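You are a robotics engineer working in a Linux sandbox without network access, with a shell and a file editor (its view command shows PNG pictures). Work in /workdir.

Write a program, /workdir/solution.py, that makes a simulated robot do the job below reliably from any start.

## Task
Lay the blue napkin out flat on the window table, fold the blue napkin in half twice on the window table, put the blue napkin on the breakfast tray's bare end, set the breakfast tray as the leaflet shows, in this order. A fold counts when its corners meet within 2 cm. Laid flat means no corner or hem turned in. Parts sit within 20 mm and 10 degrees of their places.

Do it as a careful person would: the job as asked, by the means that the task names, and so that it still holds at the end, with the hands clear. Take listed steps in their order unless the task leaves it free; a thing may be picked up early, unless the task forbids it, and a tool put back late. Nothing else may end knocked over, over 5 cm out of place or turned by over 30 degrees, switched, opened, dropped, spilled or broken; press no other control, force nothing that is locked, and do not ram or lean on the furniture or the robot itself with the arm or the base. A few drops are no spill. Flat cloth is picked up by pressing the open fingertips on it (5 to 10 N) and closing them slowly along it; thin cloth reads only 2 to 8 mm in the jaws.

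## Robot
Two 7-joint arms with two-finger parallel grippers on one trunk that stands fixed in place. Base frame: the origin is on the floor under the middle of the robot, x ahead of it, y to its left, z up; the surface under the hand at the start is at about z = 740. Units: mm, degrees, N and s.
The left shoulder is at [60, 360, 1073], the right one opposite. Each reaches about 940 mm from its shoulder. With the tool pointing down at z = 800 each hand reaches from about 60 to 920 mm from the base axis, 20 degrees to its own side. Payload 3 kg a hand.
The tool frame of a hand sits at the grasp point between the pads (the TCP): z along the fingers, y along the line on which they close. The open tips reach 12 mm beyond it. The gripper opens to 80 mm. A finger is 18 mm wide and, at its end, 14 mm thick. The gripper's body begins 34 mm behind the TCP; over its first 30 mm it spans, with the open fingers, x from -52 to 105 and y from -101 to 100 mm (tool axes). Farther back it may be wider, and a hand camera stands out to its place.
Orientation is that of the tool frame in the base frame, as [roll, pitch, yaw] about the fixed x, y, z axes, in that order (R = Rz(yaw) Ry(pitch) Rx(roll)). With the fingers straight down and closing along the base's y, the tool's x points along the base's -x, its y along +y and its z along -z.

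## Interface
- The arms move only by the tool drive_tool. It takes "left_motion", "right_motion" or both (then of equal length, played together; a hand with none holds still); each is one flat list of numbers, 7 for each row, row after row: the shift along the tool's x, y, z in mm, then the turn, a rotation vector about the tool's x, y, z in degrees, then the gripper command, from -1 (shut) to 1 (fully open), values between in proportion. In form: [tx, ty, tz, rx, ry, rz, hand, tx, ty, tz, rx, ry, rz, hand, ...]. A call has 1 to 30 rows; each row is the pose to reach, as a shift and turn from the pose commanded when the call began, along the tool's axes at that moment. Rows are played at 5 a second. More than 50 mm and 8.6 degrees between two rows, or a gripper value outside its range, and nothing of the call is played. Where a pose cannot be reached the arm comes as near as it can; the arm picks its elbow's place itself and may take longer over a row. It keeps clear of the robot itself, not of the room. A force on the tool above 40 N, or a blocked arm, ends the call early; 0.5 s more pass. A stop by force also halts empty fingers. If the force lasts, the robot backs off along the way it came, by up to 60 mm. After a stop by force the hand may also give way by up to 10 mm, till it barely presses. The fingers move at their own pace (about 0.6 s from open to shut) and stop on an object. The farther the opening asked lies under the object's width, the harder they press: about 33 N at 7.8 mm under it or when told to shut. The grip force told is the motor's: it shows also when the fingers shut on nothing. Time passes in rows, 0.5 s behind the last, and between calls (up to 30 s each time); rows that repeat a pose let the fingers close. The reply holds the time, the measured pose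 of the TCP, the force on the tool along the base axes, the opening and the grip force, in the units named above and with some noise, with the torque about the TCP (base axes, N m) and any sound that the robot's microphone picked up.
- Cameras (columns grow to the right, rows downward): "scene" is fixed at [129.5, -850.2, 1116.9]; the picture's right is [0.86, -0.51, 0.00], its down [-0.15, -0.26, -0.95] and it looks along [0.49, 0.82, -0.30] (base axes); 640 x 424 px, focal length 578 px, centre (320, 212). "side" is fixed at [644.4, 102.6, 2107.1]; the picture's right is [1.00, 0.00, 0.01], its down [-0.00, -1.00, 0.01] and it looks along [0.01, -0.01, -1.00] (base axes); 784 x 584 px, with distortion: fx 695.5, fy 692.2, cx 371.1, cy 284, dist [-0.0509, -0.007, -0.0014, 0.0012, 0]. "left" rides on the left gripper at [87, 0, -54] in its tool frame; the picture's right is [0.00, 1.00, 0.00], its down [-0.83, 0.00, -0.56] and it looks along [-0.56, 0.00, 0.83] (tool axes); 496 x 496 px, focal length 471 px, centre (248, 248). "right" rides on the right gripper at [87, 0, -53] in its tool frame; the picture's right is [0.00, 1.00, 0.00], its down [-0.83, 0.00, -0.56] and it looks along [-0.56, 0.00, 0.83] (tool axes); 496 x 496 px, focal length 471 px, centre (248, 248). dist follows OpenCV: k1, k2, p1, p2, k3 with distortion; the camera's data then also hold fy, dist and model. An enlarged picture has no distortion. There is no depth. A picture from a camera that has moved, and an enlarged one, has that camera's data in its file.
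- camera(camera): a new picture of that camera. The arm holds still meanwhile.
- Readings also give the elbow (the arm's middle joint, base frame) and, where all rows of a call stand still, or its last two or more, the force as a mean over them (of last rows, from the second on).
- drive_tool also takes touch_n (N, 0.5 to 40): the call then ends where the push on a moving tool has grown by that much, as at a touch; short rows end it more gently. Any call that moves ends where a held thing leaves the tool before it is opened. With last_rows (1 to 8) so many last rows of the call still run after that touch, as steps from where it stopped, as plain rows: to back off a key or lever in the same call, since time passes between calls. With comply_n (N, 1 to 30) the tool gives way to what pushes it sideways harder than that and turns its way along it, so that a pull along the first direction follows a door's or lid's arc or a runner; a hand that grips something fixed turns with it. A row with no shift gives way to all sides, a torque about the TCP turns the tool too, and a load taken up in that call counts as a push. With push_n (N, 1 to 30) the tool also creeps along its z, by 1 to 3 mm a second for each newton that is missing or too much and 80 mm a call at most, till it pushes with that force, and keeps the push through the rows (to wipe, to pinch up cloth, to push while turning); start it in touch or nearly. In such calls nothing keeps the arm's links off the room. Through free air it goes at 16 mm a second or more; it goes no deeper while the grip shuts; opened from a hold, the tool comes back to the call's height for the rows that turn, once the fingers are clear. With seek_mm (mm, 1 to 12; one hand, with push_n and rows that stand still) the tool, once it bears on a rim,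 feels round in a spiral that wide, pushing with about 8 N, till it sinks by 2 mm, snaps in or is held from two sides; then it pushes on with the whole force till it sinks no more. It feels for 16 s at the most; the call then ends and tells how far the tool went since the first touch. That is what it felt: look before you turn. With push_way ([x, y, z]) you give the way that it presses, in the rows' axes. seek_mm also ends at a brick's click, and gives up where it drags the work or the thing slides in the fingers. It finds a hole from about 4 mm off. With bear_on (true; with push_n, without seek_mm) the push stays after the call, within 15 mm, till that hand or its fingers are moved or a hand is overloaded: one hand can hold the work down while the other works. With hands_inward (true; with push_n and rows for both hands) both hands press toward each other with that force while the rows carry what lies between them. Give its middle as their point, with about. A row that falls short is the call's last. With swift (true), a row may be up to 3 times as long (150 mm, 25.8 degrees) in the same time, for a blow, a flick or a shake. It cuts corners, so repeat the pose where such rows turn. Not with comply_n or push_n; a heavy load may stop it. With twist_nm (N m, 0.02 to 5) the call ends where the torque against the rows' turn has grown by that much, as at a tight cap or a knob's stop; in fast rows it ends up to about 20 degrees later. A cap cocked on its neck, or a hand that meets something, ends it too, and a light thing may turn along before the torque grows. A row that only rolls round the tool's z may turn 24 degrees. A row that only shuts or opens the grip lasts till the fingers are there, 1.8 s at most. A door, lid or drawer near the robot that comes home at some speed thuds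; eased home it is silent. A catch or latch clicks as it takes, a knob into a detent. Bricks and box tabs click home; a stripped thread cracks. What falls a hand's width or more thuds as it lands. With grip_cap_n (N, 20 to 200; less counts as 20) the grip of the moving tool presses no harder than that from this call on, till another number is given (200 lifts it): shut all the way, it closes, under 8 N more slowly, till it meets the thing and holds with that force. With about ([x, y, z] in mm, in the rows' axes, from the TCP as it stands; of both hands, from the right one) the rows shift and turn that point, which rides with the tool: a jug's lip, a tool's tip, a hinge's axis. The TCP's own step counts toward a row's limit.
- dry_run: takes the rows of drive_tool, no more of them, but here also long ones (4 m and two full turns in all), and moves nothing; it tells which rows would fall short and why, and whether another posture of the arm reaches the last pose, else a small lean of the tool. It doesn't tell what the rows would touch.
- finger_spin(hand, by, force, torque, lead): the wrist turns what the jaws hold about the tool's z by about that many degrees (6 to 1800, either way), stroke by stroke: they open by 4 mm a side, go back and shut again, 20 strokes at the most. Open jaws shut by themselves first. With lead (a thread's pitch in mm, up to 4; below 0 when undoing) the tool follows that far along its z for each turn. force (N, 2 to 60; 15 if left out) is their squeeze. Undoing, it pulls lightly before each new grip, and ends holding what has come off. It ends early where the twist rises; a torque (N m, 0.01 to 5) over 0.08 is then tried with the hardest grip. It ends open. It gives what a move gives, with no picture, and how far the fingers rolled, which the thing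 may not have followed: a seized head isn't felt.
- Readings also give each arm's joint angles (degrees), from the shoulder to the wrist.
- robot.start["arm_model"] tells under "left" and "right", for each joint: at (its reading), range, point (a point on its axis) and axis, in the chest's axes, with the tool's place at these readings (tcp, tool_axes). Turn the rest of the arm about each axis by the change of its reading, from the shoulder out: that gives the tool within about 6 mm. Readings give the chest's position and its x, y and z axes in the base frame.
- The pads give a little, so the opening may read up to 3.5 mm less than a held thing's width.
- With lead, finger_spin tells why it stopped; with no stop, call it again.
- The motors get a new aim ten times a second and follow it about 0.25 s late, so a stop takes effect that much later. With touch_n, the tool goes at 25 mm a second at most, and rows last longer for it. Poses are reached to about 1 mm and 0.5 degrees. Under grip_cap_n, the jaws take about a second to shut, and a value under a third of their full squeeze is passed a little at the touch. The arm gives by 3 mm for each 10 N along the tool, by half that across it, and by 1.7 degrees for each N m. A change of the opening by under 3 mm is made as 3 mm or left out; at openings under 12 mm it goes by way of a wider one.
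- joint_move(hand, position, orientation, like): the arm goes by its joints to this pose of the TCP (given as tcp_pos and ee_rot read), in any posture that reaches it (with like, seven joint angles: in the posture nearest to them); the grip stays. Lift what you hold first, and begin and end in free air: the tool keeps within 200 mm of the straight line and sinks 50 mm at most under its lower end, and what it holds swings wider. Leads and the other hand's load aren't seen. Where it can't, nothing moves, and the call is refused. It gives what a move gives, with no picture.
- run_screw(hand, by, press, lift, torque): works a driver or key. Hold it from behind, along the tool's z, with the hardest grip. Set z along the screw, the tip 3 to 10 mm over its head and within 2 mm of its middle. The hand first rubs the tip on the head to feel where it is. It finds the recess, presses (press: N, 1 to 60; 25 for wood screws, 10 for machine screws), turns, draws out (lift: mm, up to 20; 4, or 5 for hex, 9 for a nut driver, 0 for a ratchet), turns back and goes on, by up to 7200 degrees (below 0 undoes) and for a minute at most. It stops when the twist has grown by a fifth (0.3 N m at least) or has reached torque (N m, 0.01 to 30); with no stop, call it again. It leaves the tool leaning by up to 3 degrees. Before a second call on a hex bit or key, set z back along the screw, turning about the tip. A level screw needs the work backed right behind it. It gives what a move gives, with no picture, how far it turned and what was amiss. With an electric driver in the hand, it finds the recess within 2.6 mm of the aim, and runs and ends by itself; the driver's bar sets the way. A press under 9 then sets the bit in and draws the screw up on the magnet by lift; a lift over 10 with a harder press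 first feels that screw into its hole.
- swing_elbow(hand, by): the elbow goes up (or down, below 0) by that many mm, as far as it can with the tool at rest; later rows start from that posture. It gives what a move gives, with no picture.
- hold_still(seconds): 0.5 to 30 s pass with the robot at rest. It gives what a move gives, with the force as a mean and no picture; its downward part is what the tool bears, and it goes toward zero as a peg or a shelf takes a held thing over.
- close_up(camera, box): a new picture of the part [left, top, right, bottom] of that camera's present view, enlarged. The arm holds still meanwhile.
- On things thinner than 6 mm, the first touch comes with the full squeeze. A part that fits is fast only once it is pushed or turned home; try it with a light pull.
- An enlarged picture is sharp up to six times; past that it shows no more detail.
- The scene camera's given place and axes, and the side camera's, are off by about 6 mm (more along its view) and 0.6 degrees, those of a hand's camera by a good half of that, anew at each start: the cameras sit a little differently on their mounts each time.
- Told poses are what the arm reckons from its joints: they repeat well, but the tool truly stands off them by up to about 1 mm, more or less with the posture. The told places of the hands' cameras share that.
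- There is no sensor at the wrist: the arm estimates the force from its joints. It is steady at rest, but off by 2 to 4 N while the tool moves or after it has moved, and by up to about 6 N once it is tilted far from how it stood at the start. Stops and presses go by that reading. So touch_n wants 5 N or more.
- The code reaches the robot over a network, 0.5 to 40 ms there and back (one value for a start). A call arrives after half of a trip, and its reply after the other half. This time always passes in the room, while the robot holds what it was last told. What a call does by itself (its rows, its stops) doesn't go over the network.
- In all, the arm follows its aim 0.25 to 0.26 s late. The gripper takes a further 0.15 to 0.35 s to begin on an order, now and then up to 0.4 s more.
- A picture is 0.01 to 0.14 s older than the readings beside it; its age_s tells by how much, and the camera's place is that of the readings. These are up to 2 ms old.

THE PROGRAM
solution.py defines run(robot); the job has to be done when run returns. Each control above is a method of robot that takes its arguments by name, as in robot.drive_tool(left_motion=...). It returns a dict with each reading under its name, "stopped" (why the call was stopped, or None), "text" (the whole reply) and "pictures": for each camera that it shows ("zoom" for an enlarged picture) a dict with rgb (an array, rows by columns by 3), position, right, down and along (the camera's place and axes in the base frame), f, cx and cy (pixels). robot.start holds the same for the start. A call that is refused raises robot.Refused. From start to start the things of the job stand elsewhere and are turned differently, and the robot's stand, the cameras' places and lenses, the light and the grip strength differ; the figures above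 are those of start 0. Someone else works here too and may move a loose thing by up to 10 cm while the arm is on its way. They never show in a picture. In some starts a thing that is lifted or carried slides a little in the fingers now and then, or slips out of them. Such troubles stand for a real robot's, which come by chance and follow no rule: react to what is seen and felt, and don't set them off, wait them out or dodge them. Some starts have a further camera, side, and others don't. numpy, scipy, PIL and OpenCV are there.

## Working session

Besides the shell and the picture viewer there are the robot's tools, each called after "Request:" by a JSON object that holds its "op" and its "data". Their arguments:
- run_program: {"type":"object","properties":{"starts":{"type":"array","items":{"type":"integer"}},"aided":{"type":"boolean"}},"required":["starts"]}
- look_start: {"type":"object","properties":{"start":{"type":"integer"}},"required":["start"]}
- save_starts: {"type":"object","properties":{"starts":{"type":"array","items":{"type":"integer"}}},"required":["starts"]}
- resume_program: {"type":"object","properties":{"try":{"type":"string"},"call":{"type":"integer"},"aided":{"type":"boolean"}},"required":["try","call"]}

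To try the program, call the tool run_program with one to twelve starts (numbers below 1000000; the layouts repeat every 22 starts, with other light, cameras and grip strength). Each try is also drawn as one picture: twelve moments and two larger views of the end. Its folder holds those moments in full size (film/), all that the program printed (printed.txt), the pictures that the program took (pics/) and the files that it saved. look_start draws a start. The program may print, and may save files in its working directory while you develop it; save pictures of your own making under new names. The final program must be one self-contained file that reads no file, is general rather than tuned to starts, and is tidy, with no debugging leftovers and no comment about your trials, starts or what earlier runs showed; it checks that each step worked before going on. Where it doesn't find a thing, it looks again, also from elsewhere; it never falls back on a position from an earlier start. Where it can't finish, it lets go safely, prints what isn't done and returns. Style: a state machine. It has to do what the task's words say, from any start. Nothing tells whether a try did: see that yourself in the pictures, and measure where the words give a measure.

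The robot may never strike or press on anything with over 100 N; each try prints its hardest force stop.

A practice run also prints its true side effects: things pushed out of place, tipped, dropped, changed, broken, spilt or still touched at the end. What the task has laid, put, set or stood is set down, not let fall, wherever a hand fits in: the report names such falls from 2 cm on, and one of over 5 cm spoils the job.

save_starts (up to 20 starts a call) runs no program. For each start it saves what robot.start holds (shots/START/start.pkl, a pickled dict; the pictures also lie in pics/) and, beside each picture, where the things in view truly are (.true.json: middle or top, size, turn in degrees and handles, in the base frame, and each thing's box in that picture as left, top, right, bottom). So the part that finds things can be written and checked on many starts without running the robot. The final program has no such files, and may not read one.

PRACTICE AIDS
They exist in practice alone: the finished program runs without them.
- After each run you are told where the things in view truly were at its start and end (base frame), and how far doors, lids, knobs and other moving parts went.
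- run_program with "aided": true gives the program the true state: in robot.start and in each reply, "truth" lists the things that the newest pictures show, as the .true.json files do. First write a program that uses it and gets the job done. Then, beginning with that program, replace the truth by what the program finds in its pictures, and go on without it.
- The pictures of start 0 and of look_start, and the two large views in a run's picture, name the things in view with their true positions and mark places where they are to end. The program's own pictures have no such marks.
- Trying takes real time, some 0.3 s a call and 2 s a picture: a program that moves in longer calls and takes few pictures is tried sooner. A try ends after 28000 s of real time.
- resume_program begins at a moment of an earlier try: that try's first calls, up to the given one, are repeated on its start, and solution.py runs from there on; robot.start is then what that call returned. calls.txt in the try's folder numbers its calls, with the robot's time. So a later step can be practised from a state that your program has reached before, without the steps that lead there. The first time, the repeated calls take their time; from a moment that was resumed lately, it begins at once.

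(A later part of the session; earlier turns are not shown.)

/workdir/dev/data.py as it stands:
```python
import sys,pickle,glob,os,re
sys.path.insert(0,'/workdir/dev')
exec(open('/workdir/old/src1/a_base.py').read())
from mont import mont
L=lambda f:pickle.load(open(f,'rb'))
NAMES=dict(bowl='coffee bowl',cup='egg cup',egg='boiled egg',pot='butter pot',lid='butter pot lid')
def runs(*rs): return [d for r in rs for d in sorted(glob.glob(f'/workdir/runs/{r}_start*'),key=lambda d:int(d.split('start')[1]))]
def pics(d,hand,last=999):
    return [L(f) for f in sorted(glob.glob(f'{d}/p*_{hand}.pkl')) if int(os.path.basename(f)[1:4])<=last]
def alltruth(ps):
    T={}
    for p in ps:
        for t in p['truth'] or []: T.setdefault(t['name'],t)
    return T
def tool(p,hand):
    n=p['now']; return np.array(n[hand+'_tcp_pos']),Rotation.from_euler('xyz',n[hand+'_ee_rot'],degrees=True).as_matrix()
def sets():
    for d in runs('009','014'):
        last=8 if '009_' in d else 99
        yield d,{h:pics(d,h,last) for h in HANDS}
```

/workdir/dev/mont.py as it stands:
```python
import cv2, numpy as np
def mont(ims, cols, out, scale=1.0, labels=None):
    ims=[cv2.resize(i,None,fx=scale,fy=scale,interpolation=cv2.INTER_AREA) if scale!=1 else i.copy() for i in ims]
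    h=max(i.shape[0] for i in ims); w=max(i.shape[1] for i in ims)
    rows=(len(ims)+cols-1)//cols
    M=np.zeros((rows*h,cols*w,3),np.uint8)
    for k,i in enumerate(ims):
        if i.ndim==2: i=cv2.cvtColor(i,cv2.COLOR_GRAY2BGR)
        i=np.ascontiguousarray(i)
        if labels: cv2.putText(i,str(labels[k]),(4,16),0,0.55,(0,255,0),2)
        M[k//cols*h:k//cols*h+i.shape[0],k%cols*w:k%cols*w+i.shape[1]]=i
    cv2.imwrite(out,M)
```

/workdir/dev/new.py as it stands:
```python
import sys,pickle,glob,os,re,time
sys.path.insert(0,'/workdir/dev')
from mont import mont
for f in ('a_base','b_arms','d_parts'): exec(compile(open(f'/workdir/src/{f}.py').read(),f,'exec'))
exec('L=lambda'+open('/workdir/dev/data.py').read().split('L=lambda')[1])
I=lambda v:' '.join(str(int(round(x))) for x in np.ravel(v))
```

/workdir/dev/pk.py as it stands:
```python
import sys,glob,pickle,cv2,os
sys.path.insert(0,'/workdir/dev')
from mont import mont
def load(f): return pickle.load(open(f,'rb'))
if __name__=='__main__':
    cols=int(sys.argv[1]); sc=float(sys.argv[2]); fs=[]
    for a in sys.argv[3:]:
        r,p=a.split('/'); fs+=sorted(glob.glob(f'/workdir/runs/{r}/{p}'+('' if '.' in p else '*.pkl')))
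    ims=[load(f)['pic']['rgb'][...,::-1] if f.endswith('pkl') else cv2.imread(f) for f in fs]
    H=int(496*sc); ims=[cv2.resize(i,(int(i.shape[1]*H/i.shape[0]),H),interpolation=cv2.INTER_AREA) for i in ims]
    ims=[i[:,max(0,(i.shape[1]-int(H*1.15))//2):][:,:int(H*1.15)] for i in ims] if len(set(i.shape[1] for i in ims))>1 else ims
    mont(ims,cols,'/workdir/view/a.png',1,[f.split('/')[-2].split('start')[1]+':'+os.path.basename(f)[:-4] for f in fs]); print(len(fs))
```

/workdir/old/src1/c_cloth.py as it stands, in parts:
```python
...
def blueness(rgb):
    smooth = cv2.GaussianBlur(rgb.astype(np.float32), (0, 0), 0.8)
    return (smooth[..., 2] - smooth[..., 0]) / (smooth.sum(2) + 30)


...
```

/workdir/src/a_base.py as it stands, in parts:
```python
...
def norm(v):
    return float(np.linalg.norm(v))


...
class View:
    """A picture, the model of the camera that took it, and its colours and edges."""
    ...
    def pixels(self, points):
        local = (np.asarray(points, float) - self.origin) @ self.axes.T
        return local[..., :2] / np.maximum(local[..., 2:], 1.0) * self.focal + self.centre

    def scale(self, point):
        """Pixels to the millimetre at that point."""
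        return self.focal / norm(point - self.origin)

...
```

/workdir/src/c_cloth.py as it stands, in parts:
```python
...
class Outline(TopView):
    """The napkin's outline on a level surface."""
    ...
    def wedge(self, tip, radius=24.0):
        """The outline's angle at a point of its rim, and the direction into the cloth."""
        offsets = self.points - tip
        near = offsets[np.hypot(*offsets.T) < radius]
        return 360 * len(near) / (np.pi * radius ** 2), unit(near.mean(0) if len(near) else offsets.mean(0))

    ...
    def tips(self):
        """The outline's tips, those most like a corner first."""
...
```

```bash
cd /workdir; for s in 0 8; do grep -v crockery runs/017_start$s/log.txt | cut -c1-190 | head -32; done; grep -h SETBACK runs/017_start4/log.txt | cut -c1-150
```

```text
#10 4s survey edge 521.0 mid 102 style d direct 0
#12 12s LOOK after None size 146 131 sides 168 121 136 129 diag 173 214 dent 18 ang 90 111 144 83 c 767 110 a19 flat False | 747 140 741, 803 209 749, 728 68 749, 687 24 741 open 0.17
#12 12s hems []
#17 20s pinched 48 L[807 146 773|-5] w2.2 fz-1 R[471 -217 1120|0] w79.9 fz2 | 747 140 741, 798 168 744, 726 65 748, 687 21 741 open 0.17
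#19 29s drawn L[832 337 890|-40] w2.2 fz1 R[470 -218 1120|0] w79.9 fz2 | 765 213 741, 841 352 868, 621 201 751, 539 144 741 open 0.31
#26 39s pinched 48 L[832 336 890|-40] w2.2 fz1 R[602 173 775|18] w2.2 fz1 | 765 212 741, 841 352 868, 616 209 757, 536 161 741 open 0.28
#26 39s tip 543 144 P 620 119 aside -64
#28 45s opened L[791 256 860|14] w2.2 fz-2 R[790 -34 860|72] w2.2 fz2 | 697 212 742, 777 273 841, 672 7 741, 842 -5 754 open 0.33
#33 51s SETBACK no place on the napkin's rim can be pinched L[800 284 854|15] w2.2 fz1 R[536 57 956|15] w79.9 fz2
#39 61s LOOK after None size 213 71 sides 215 276 159 55 diag 308 212 dent 12 ang 114 56 89 130 c 760 104 a-40 flat False | 656 243 760, 706 142 761, 672 58 741, 838 54 741 open 0.23
#39 61s hems []
#44 72s pinched 48 L[734 89 777|-198] w3.6 fz2 R[470 -218 1120|-0] w79.9 fz2 | 653 249 753, 708 155 781, 690 80 757, 836 60 741 open 0.2
#46 82s drawn L[831 336 891|-40] w3.6 fz1 R[470 -218 1120|-0] w79.9 fz2 | 848 254 752, 831 261 882, 876 316 887, 725 219 747 open 0.14
#48 84s SETBACK no place on the napkin's rim can be pinched L[831 338 890|-40] w3.6 fz1 R[517 -38 965|35] w79.9 fz2
#54 98s LOOK after None size 182 92 sides 164 194 74 82 diag 189 200 dent 14 ang 105 110 111 131 c 727 107 a-32 flat False | 725 61 741, 727 28 771, 770 102 756, 685 182 743 open 0.14
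#54 98s hems []
#59 105s pinched 48 L[693 138 777|32] w3.2 fz-1 R[470 -218 1120|-0] w79.9 fz2 | 730 59 741, 742 31 784, 778 95 745, 699 143 760 open 0.13
#61 114s drawn L[832 338 891|-40] w3.2 fz-1 R[470 -218 1120|-0] w79.9 fz3 | 748 266 758, 758 130 745, 865 299 745, 845 319 849 open 0.19
#63 116s SETBACK no place on the napkin's rim can be pinched L[831 338 891|-40] w3.2 fz0 R[516 -38 965|35] w79.9 fz2
#69 126s LOOK after None size 137 93 sides 151 138 66 60 diag 153 162 dent 14 ang 115 122 137 119 c 718 118 a-31 flat False | 683 198 741, 737 57 741, 763 151 759, 712 96 774 open 0.13
#69 126s hems []
#74 133s pinched 48 L[697 135 778|15] w3.2 fz-1 R[470 -218 1120|-0] w79.9 fz2 | 720 172 745, 741 49 742, 762 148 761, 720 98 770 open 0.12
#76 142s drawn L[830 335 889|-40] w3.2 fz2 R[470 -218 1120|-0] w79.9 fz1 | 864 299 851, 775 260 740, 770 154 758, 826 304 831 open 0.22
#78 144s SETBACK no place on the napkin's rim can be pinched L[830 336 889|-40] w3.2 fz2 R[515 -38 965|35] w79.9 fz2
#84 159s LOOK after None size 154 134 sides 175 168 88 135 diag 197 210 dent 32 ang 95 97 49 100 c 727 151 a44 flat False | 744 85 760, 733 257 759, 789 123 753, 699 106 748 open 0.19
#84 159s hems []
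#90 172s pinched 48 L[726 102 779|-208] w3.6 fz0 R[470 -218 1120|-0] w79.9 fz3 | 756 95 753, 737 261 751, 782 129 751, 702 115 772 open 0.17
#92 180s drawn L[831 337 890|-40] w3.6 fz1 R[470 -218 1120|0] w79.9 fz2 | 740 256 743, 901 179 744, 826 264 741, 853 317 893 open 0.16
#94 183s SETBACK no place on the napkin's rim can be pinched L[830 337 890|-40] w3.6 fz-1 R[516 -38 965|35] w79.9 fz2
#100 192s LOOK after None size 126 93 sides 178 151 51 125 diag 214 147 dent 15 ang 139 78 87 143 c 743 108 a36 flat False | 660 106 741, 846 85 750, 722 120 741, 735 94 786 open 0.16
#100 192s hems []
#105 202s pinched 48 L[732 123 778|79] w2.9 fz0 R[470 -218 1120|-0] w79.9 fz2 | 660 106 741, 853 90 741, 723 118 741, 742 88 767 open 0.16
#10 4s survey edge 519.0 mid 52 style y direct 0
#12 10s LOOK after None size 117 154 sides 92 117 148 213 diag 194 217 dent 17 ang 95 85 102 90 c 715 46 a-14 flat False | 721 94 741, 766 163 752, 681 -27 741, 641 -21 741 open 0.2
#12 10s hems []
#18 20s pinched 48 L[765 100 773|-7] w2.4 fz-0 R[470 -268 1120|0] w79.9 fz-0 | 720 89 741, 751 112 742, 678 -31 741, 637 -23 742 open 0.19
#20 28s drawn L[831 287 892|-40] w2.4 fz0 R[470 -268 1120|0] w79.9 fz-0 | 842 67 742, 834 301 862, 627 186 741, 510 117 741 open 0.51
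#27 38s pinched 48 L[831 287 891|-40] w2.4 fz-0 R[596 159 774|-8] w2.0 fz1 | 831 65 743, 833 301 861, 629 195 741, 537 123 749 open 0.45
#27 38s tip 510 120 P 588 102 aside -52
#29 44s opened L[789 202 861|21] w2.4 fz1 R[789 -77 860|53] w2.0 fz-1 | 735 35 741, 772 211 832, 777 -41 810, 792 -148 835 open 0.29
#38 58s   NOTE ['right hand out of reach, approached as far as the arm can: row 4 (row 4: the arm is stretched; short by 0.0 mm and 0.0 degrees)']
#39 59s pinched 48 L[799 227 856|21] w2.4 fz-1 R[791 -87 775|85] w0.0 fz0 | 739 35 741, 778 223 829, 806 -16 745, 839 -146 741 open 0.33
#39 59s SETBACK no place on the napkin's rim can be pinched L[799 227 856|21] w2.4 fz-1 R[791 -87 775|85] w0.0 fz0
#45 76s LOOK after None size 167 155 sides 217 170 120 171 diag 275 201 dent 37 ang 82 118 96 138 c 791 31 a-14 flat False | 722 30 741, 708 79 762, 790 -2 745, 844 -126 741 open 0.28
#45 76s hems []
#51 89s pinched 48 L[720 62 777|-227] w5.4 fz-1 R[470 -268 1120|0] w79.9 fz-1 | 731 40 741, 717 88 763, 795 5 744, 841 -122 741 open 0.27
#53 99s drawn L[830 288 891|-40] w5.1 fz-0 R[470 -268 1120|0] w79.9 fz-0 | 702 194 741, 841 254 886, 805 164 745, 742 27 741 open 0.29
#55 102s SETBACK no place on the napkin's rim can be pinched L[830 288 891|-40] w5.1 fz0 R[514 -89 965|35] w79.9 fz-1
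#61 112s LOOK after None size 157 123 sides 152 168 106 119 diag 188 202 dent 22 ang 120 95 138 91 c 750 97 a-27 flat False | 691 181 741, 726 30 778, 793 81 742, 766 36 740 open 0.19
#61 112s hems []
#66 121s pinched 48 L[712 90 775|78] w4.1 fz0 R[470 -268 1120|0] w79.9 fz-2 | 685 165 741, 740 26 785, 801 92 742, 776 34 740 open 0.17
#69 133s drawn L[829 286 891|-40] w3.7 fz-1 R[470 -268 1120|0] w79.9 fz-2 | 881 237 826, 772 251 869, 670 131 741, 784 115 741 open 0.24
#71 135s SETBACK no place on the napkin's rim can be pinched L[829 287 890|-40] w3.7 fz0 R[513 -88 967|35] w79.9 fz1
#77 147s LOOK after None size 138 142 sides 136 138 96 171 diag 167 206 dent 30 ang 130 124 90 104 c 713 84 a23 flat False | 786 22 741, 631 52 761, 714 99 740, 790 118 741 open 0.21
#77 147s hems []
#82 156s pinched 48 L[756 73 777|-134] w8.2 fz-1 R[470 -268 1120|0] w79.9 fz-0 | 775 59 741, 631 50 766, 713 100 740, 788 122 741 open 0.21
#84 165s drawn L[829 287 889|-40] w7.5 fz-1 R[470 -268 1120|0] w79.9 fz-0 | 856 301 839, 706 183 783, 574 81 741, 699 90 758 open 0.34
#91 175s   STOP stopped in row 2 (right hand): the held thing left the tool; the commanded pose is now the measured one L[829 286 889|-40] w7.5 fz-1 R[665 125 773|-11] w1.7 fz-0
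#91 175s pinched 48 L[829 286 889|-40] w7.5 fz-1 R[665 125 773|-11] w1.7 fz-0 | 856 300 838, 727 199 786, 597 90 741, 703 102 768 open 0.31
#91 175s tip 575 81 P 655 70 aside -59
#93 182s opened L[789 184 860|5] w2.7 fz1 R[789 -61 861|35] w1.7 fz0 | 779 205 815, 779 49 789, 777 -120 799, 831 -33 853 open 0.27
#103 197s pinched 48 L[799 210 855|5] w2.7 fz1 R[788 -48 774|89] w2.4 fz-1 | 779 206 810, 794 54 781, 763 -115 741, 859 -37 759 open 0.29
#105 206s laid away L[834 196 775|8] w2.7 fz-1 R[834 -71 775|92] w2.4 fz-0 | 810 221 745, 728 41 748, 824 -163 753, 610 66 741 open 0.44
#109 212s LOOK after away size 175 150 sides 328 50 289 373 diag 404 303 dent 2 ang 96 104 79 88 c 731 51 a-45 flat False | 810 226 742, 729 41 748, 852 -165 741, 610 66 741 open 0.47
#22 35s SETBACK no place on the napkin's rim can be pinched L[832 390 892|-40] w2.8 fz2 R[517 14 965|35] w79.9 fz1
#37 64s SETBACK no place on the napkin's rim can be pinched L[832 391 890|-40] w1.7 fz-1 R[517 14 965|35] w79.9 fz-0
#64 114s SETBACK no place on the napkin's rim can be pinched L[802 323 854|8] w2.4 fz1 R[537 109 956|15] w79.8 fz0
#80 146s SETBACK no place on the napkin's rim can be pinched L[832 390 890|-40] w2.7 fz-2 R[517 14 964|35] w79.8 fz1
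#95 175s SETBACK no place on the napkin's rim can be pinched L[833 389 889|-40] w2.8 fz1 R[518 14 964|35] w79.8 fz1
#110 207s SETBACK no place on the napkin's rim can be pinched L[833 390 891|-40] w2.7 fz0 R[517 14 964|35] w79.8 fz2
```

```bash
cd /workdir; ls runs/017_start0/o*.png | head -3; python dev/pk.py 6 0.75 '017_start0/o0[1-3]*.png' '017_start4/o0[1-6]*.png' '017_start8/o0[1-3]*.png'
```

```text
runs/017_start0/o012.png
runs/017_start0/o021.png
runs/017_start0/o033.png
14
```

View /workdir/view/a.png

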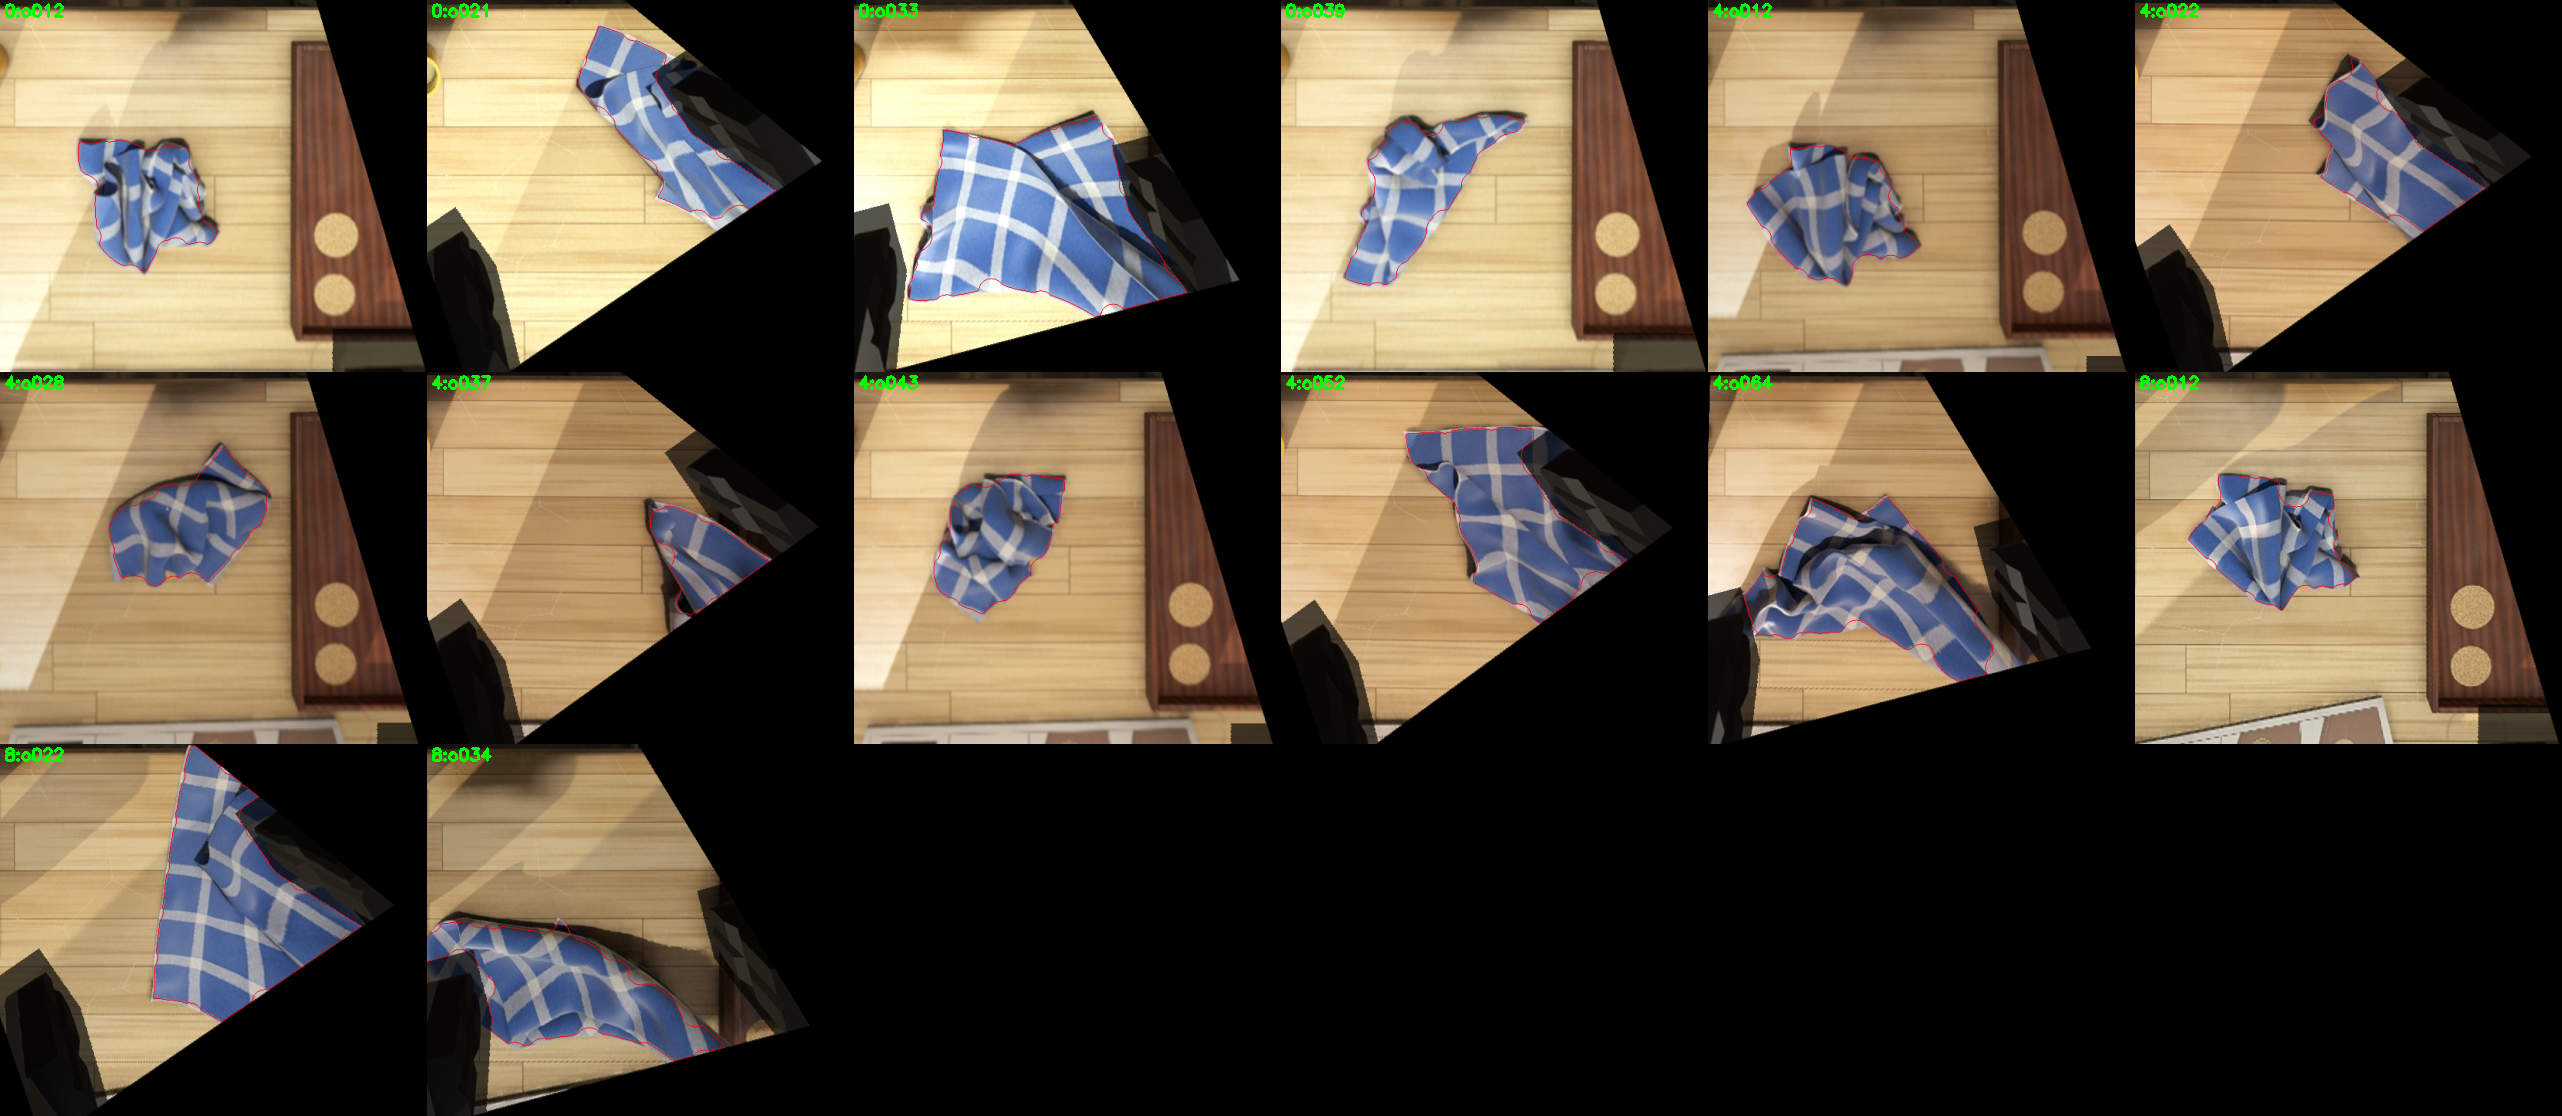

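```bash
cd /workdir; cat > dev/ct.py <<'E'
exec(open('/workdir/dev/new.py').read()); exec(open('/workdir/src/c_cloth.py').read())
rows=[]
for d in runs('009','017'):
  for f in sorted(glob.glob(d+'/p*_left.pkl')):
    p=L(f); n=p['now']
    if n['left_width']<70 or not 520<n['left_tcp_pos'][0]<600 or n['left_tcp_pos'][2]<1020: continue
    T={t['name']:t for t in p['truth']}
    if 'blue napkin' not in T or T['blue napkin']['lies_open']>0.4: continue
    v=View(p['pic']); y0=T['window table']['top'][1]; C=np.array(T['blue napkin']['own_corners'],float)
    try: o=Outline(v,(513,y0-220),(990,y0+470),744)
    except Setback: continue
    sl=(cv2.Sobel(o.blueness,cv2.CV_32F,0,1)+1j*cv2.Sobel(o.blueness,cv2.CV_32F,1,0)); inner=ndimage.binary_erosion(o.mask,iterations=5)
    hi=np.percentile(o.blueness[o.mask],70)
    for k,s in enumerate(o.tips()):
        r=np.hypot(*np.moveaxis(o.xy-s.point,-1,0)); g=sl[inner&(r<60)]/complex(*s.inward)
        al=-(g**4/(np.abs(g)**2+1e-9)).real.sum()/((np.abs(g)**2).sum()+1e-9)
        bl=(o.blueness[o.mask&(r<30)&(r>5)]>0.5*hi).mean()
        off=min(norm(v.pixels(c)-v.pixels(at(s.point,744)))/v.scale(c) for c in C)
        rows.append((f,k,o.wedge(s.point)[0],al,bl,off))
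pickle.dump(rows,open('/tmp/tips.pkl','wb'))
A=np.array([r[2:] for r in rows]); t=A[:,3]<18; F=np.array([r[0] for r in rows])
print(len(set(F)),len(A),t.sum()); print(np.percentile(A[t,:3],[10,50,90],0).round(2)); print(np.percentile(A[~t,:3],[10,50,90],0).round(2))
print('any',np.mean([t[F==f].any() for f in set(F)]))
for name,sc in dict(ang=-abs(A[:,0]-75),al=A[:,1],bl=A[:,2],mix=A[:,1]*0.5+A[:,2]*2-abs(A[:,0]-85)/60,mix2=A[:,1]+A[:,2]*2-abs(A[:,0]-85)/40,mix3=A[:,1]+A[:,2]*4-np.maximum(0,A[:,0]-90)/30).items():
    print(name,np.mean([t[F==f][np.argmax(sc[F==f])] for f in set(F)]).round(2))
E
python dev/ct.py
```

```text
38 249 71
[[ 7.3010e+01 -2.4000e-01  3.7000e-01]
 [ 9.7080e+01  9.0000e-02  7.5000e-01]
 [ 1.2434e+02  3.9000e-01  9.4000e-01]]
[[ 1.0466e+02 -2.6000e-01  3.3000e-01]
 [ 1.2663e+02  9.0000e-02  6.0000e-01]
 [ 1.4489e+02  4.8000e-01  8.2000e-01]]
any 0.9736842105263158
ang 0.71
al 0.32
bl 0.66
mix 0.71
mix2 0.66
mix3 0.68
```

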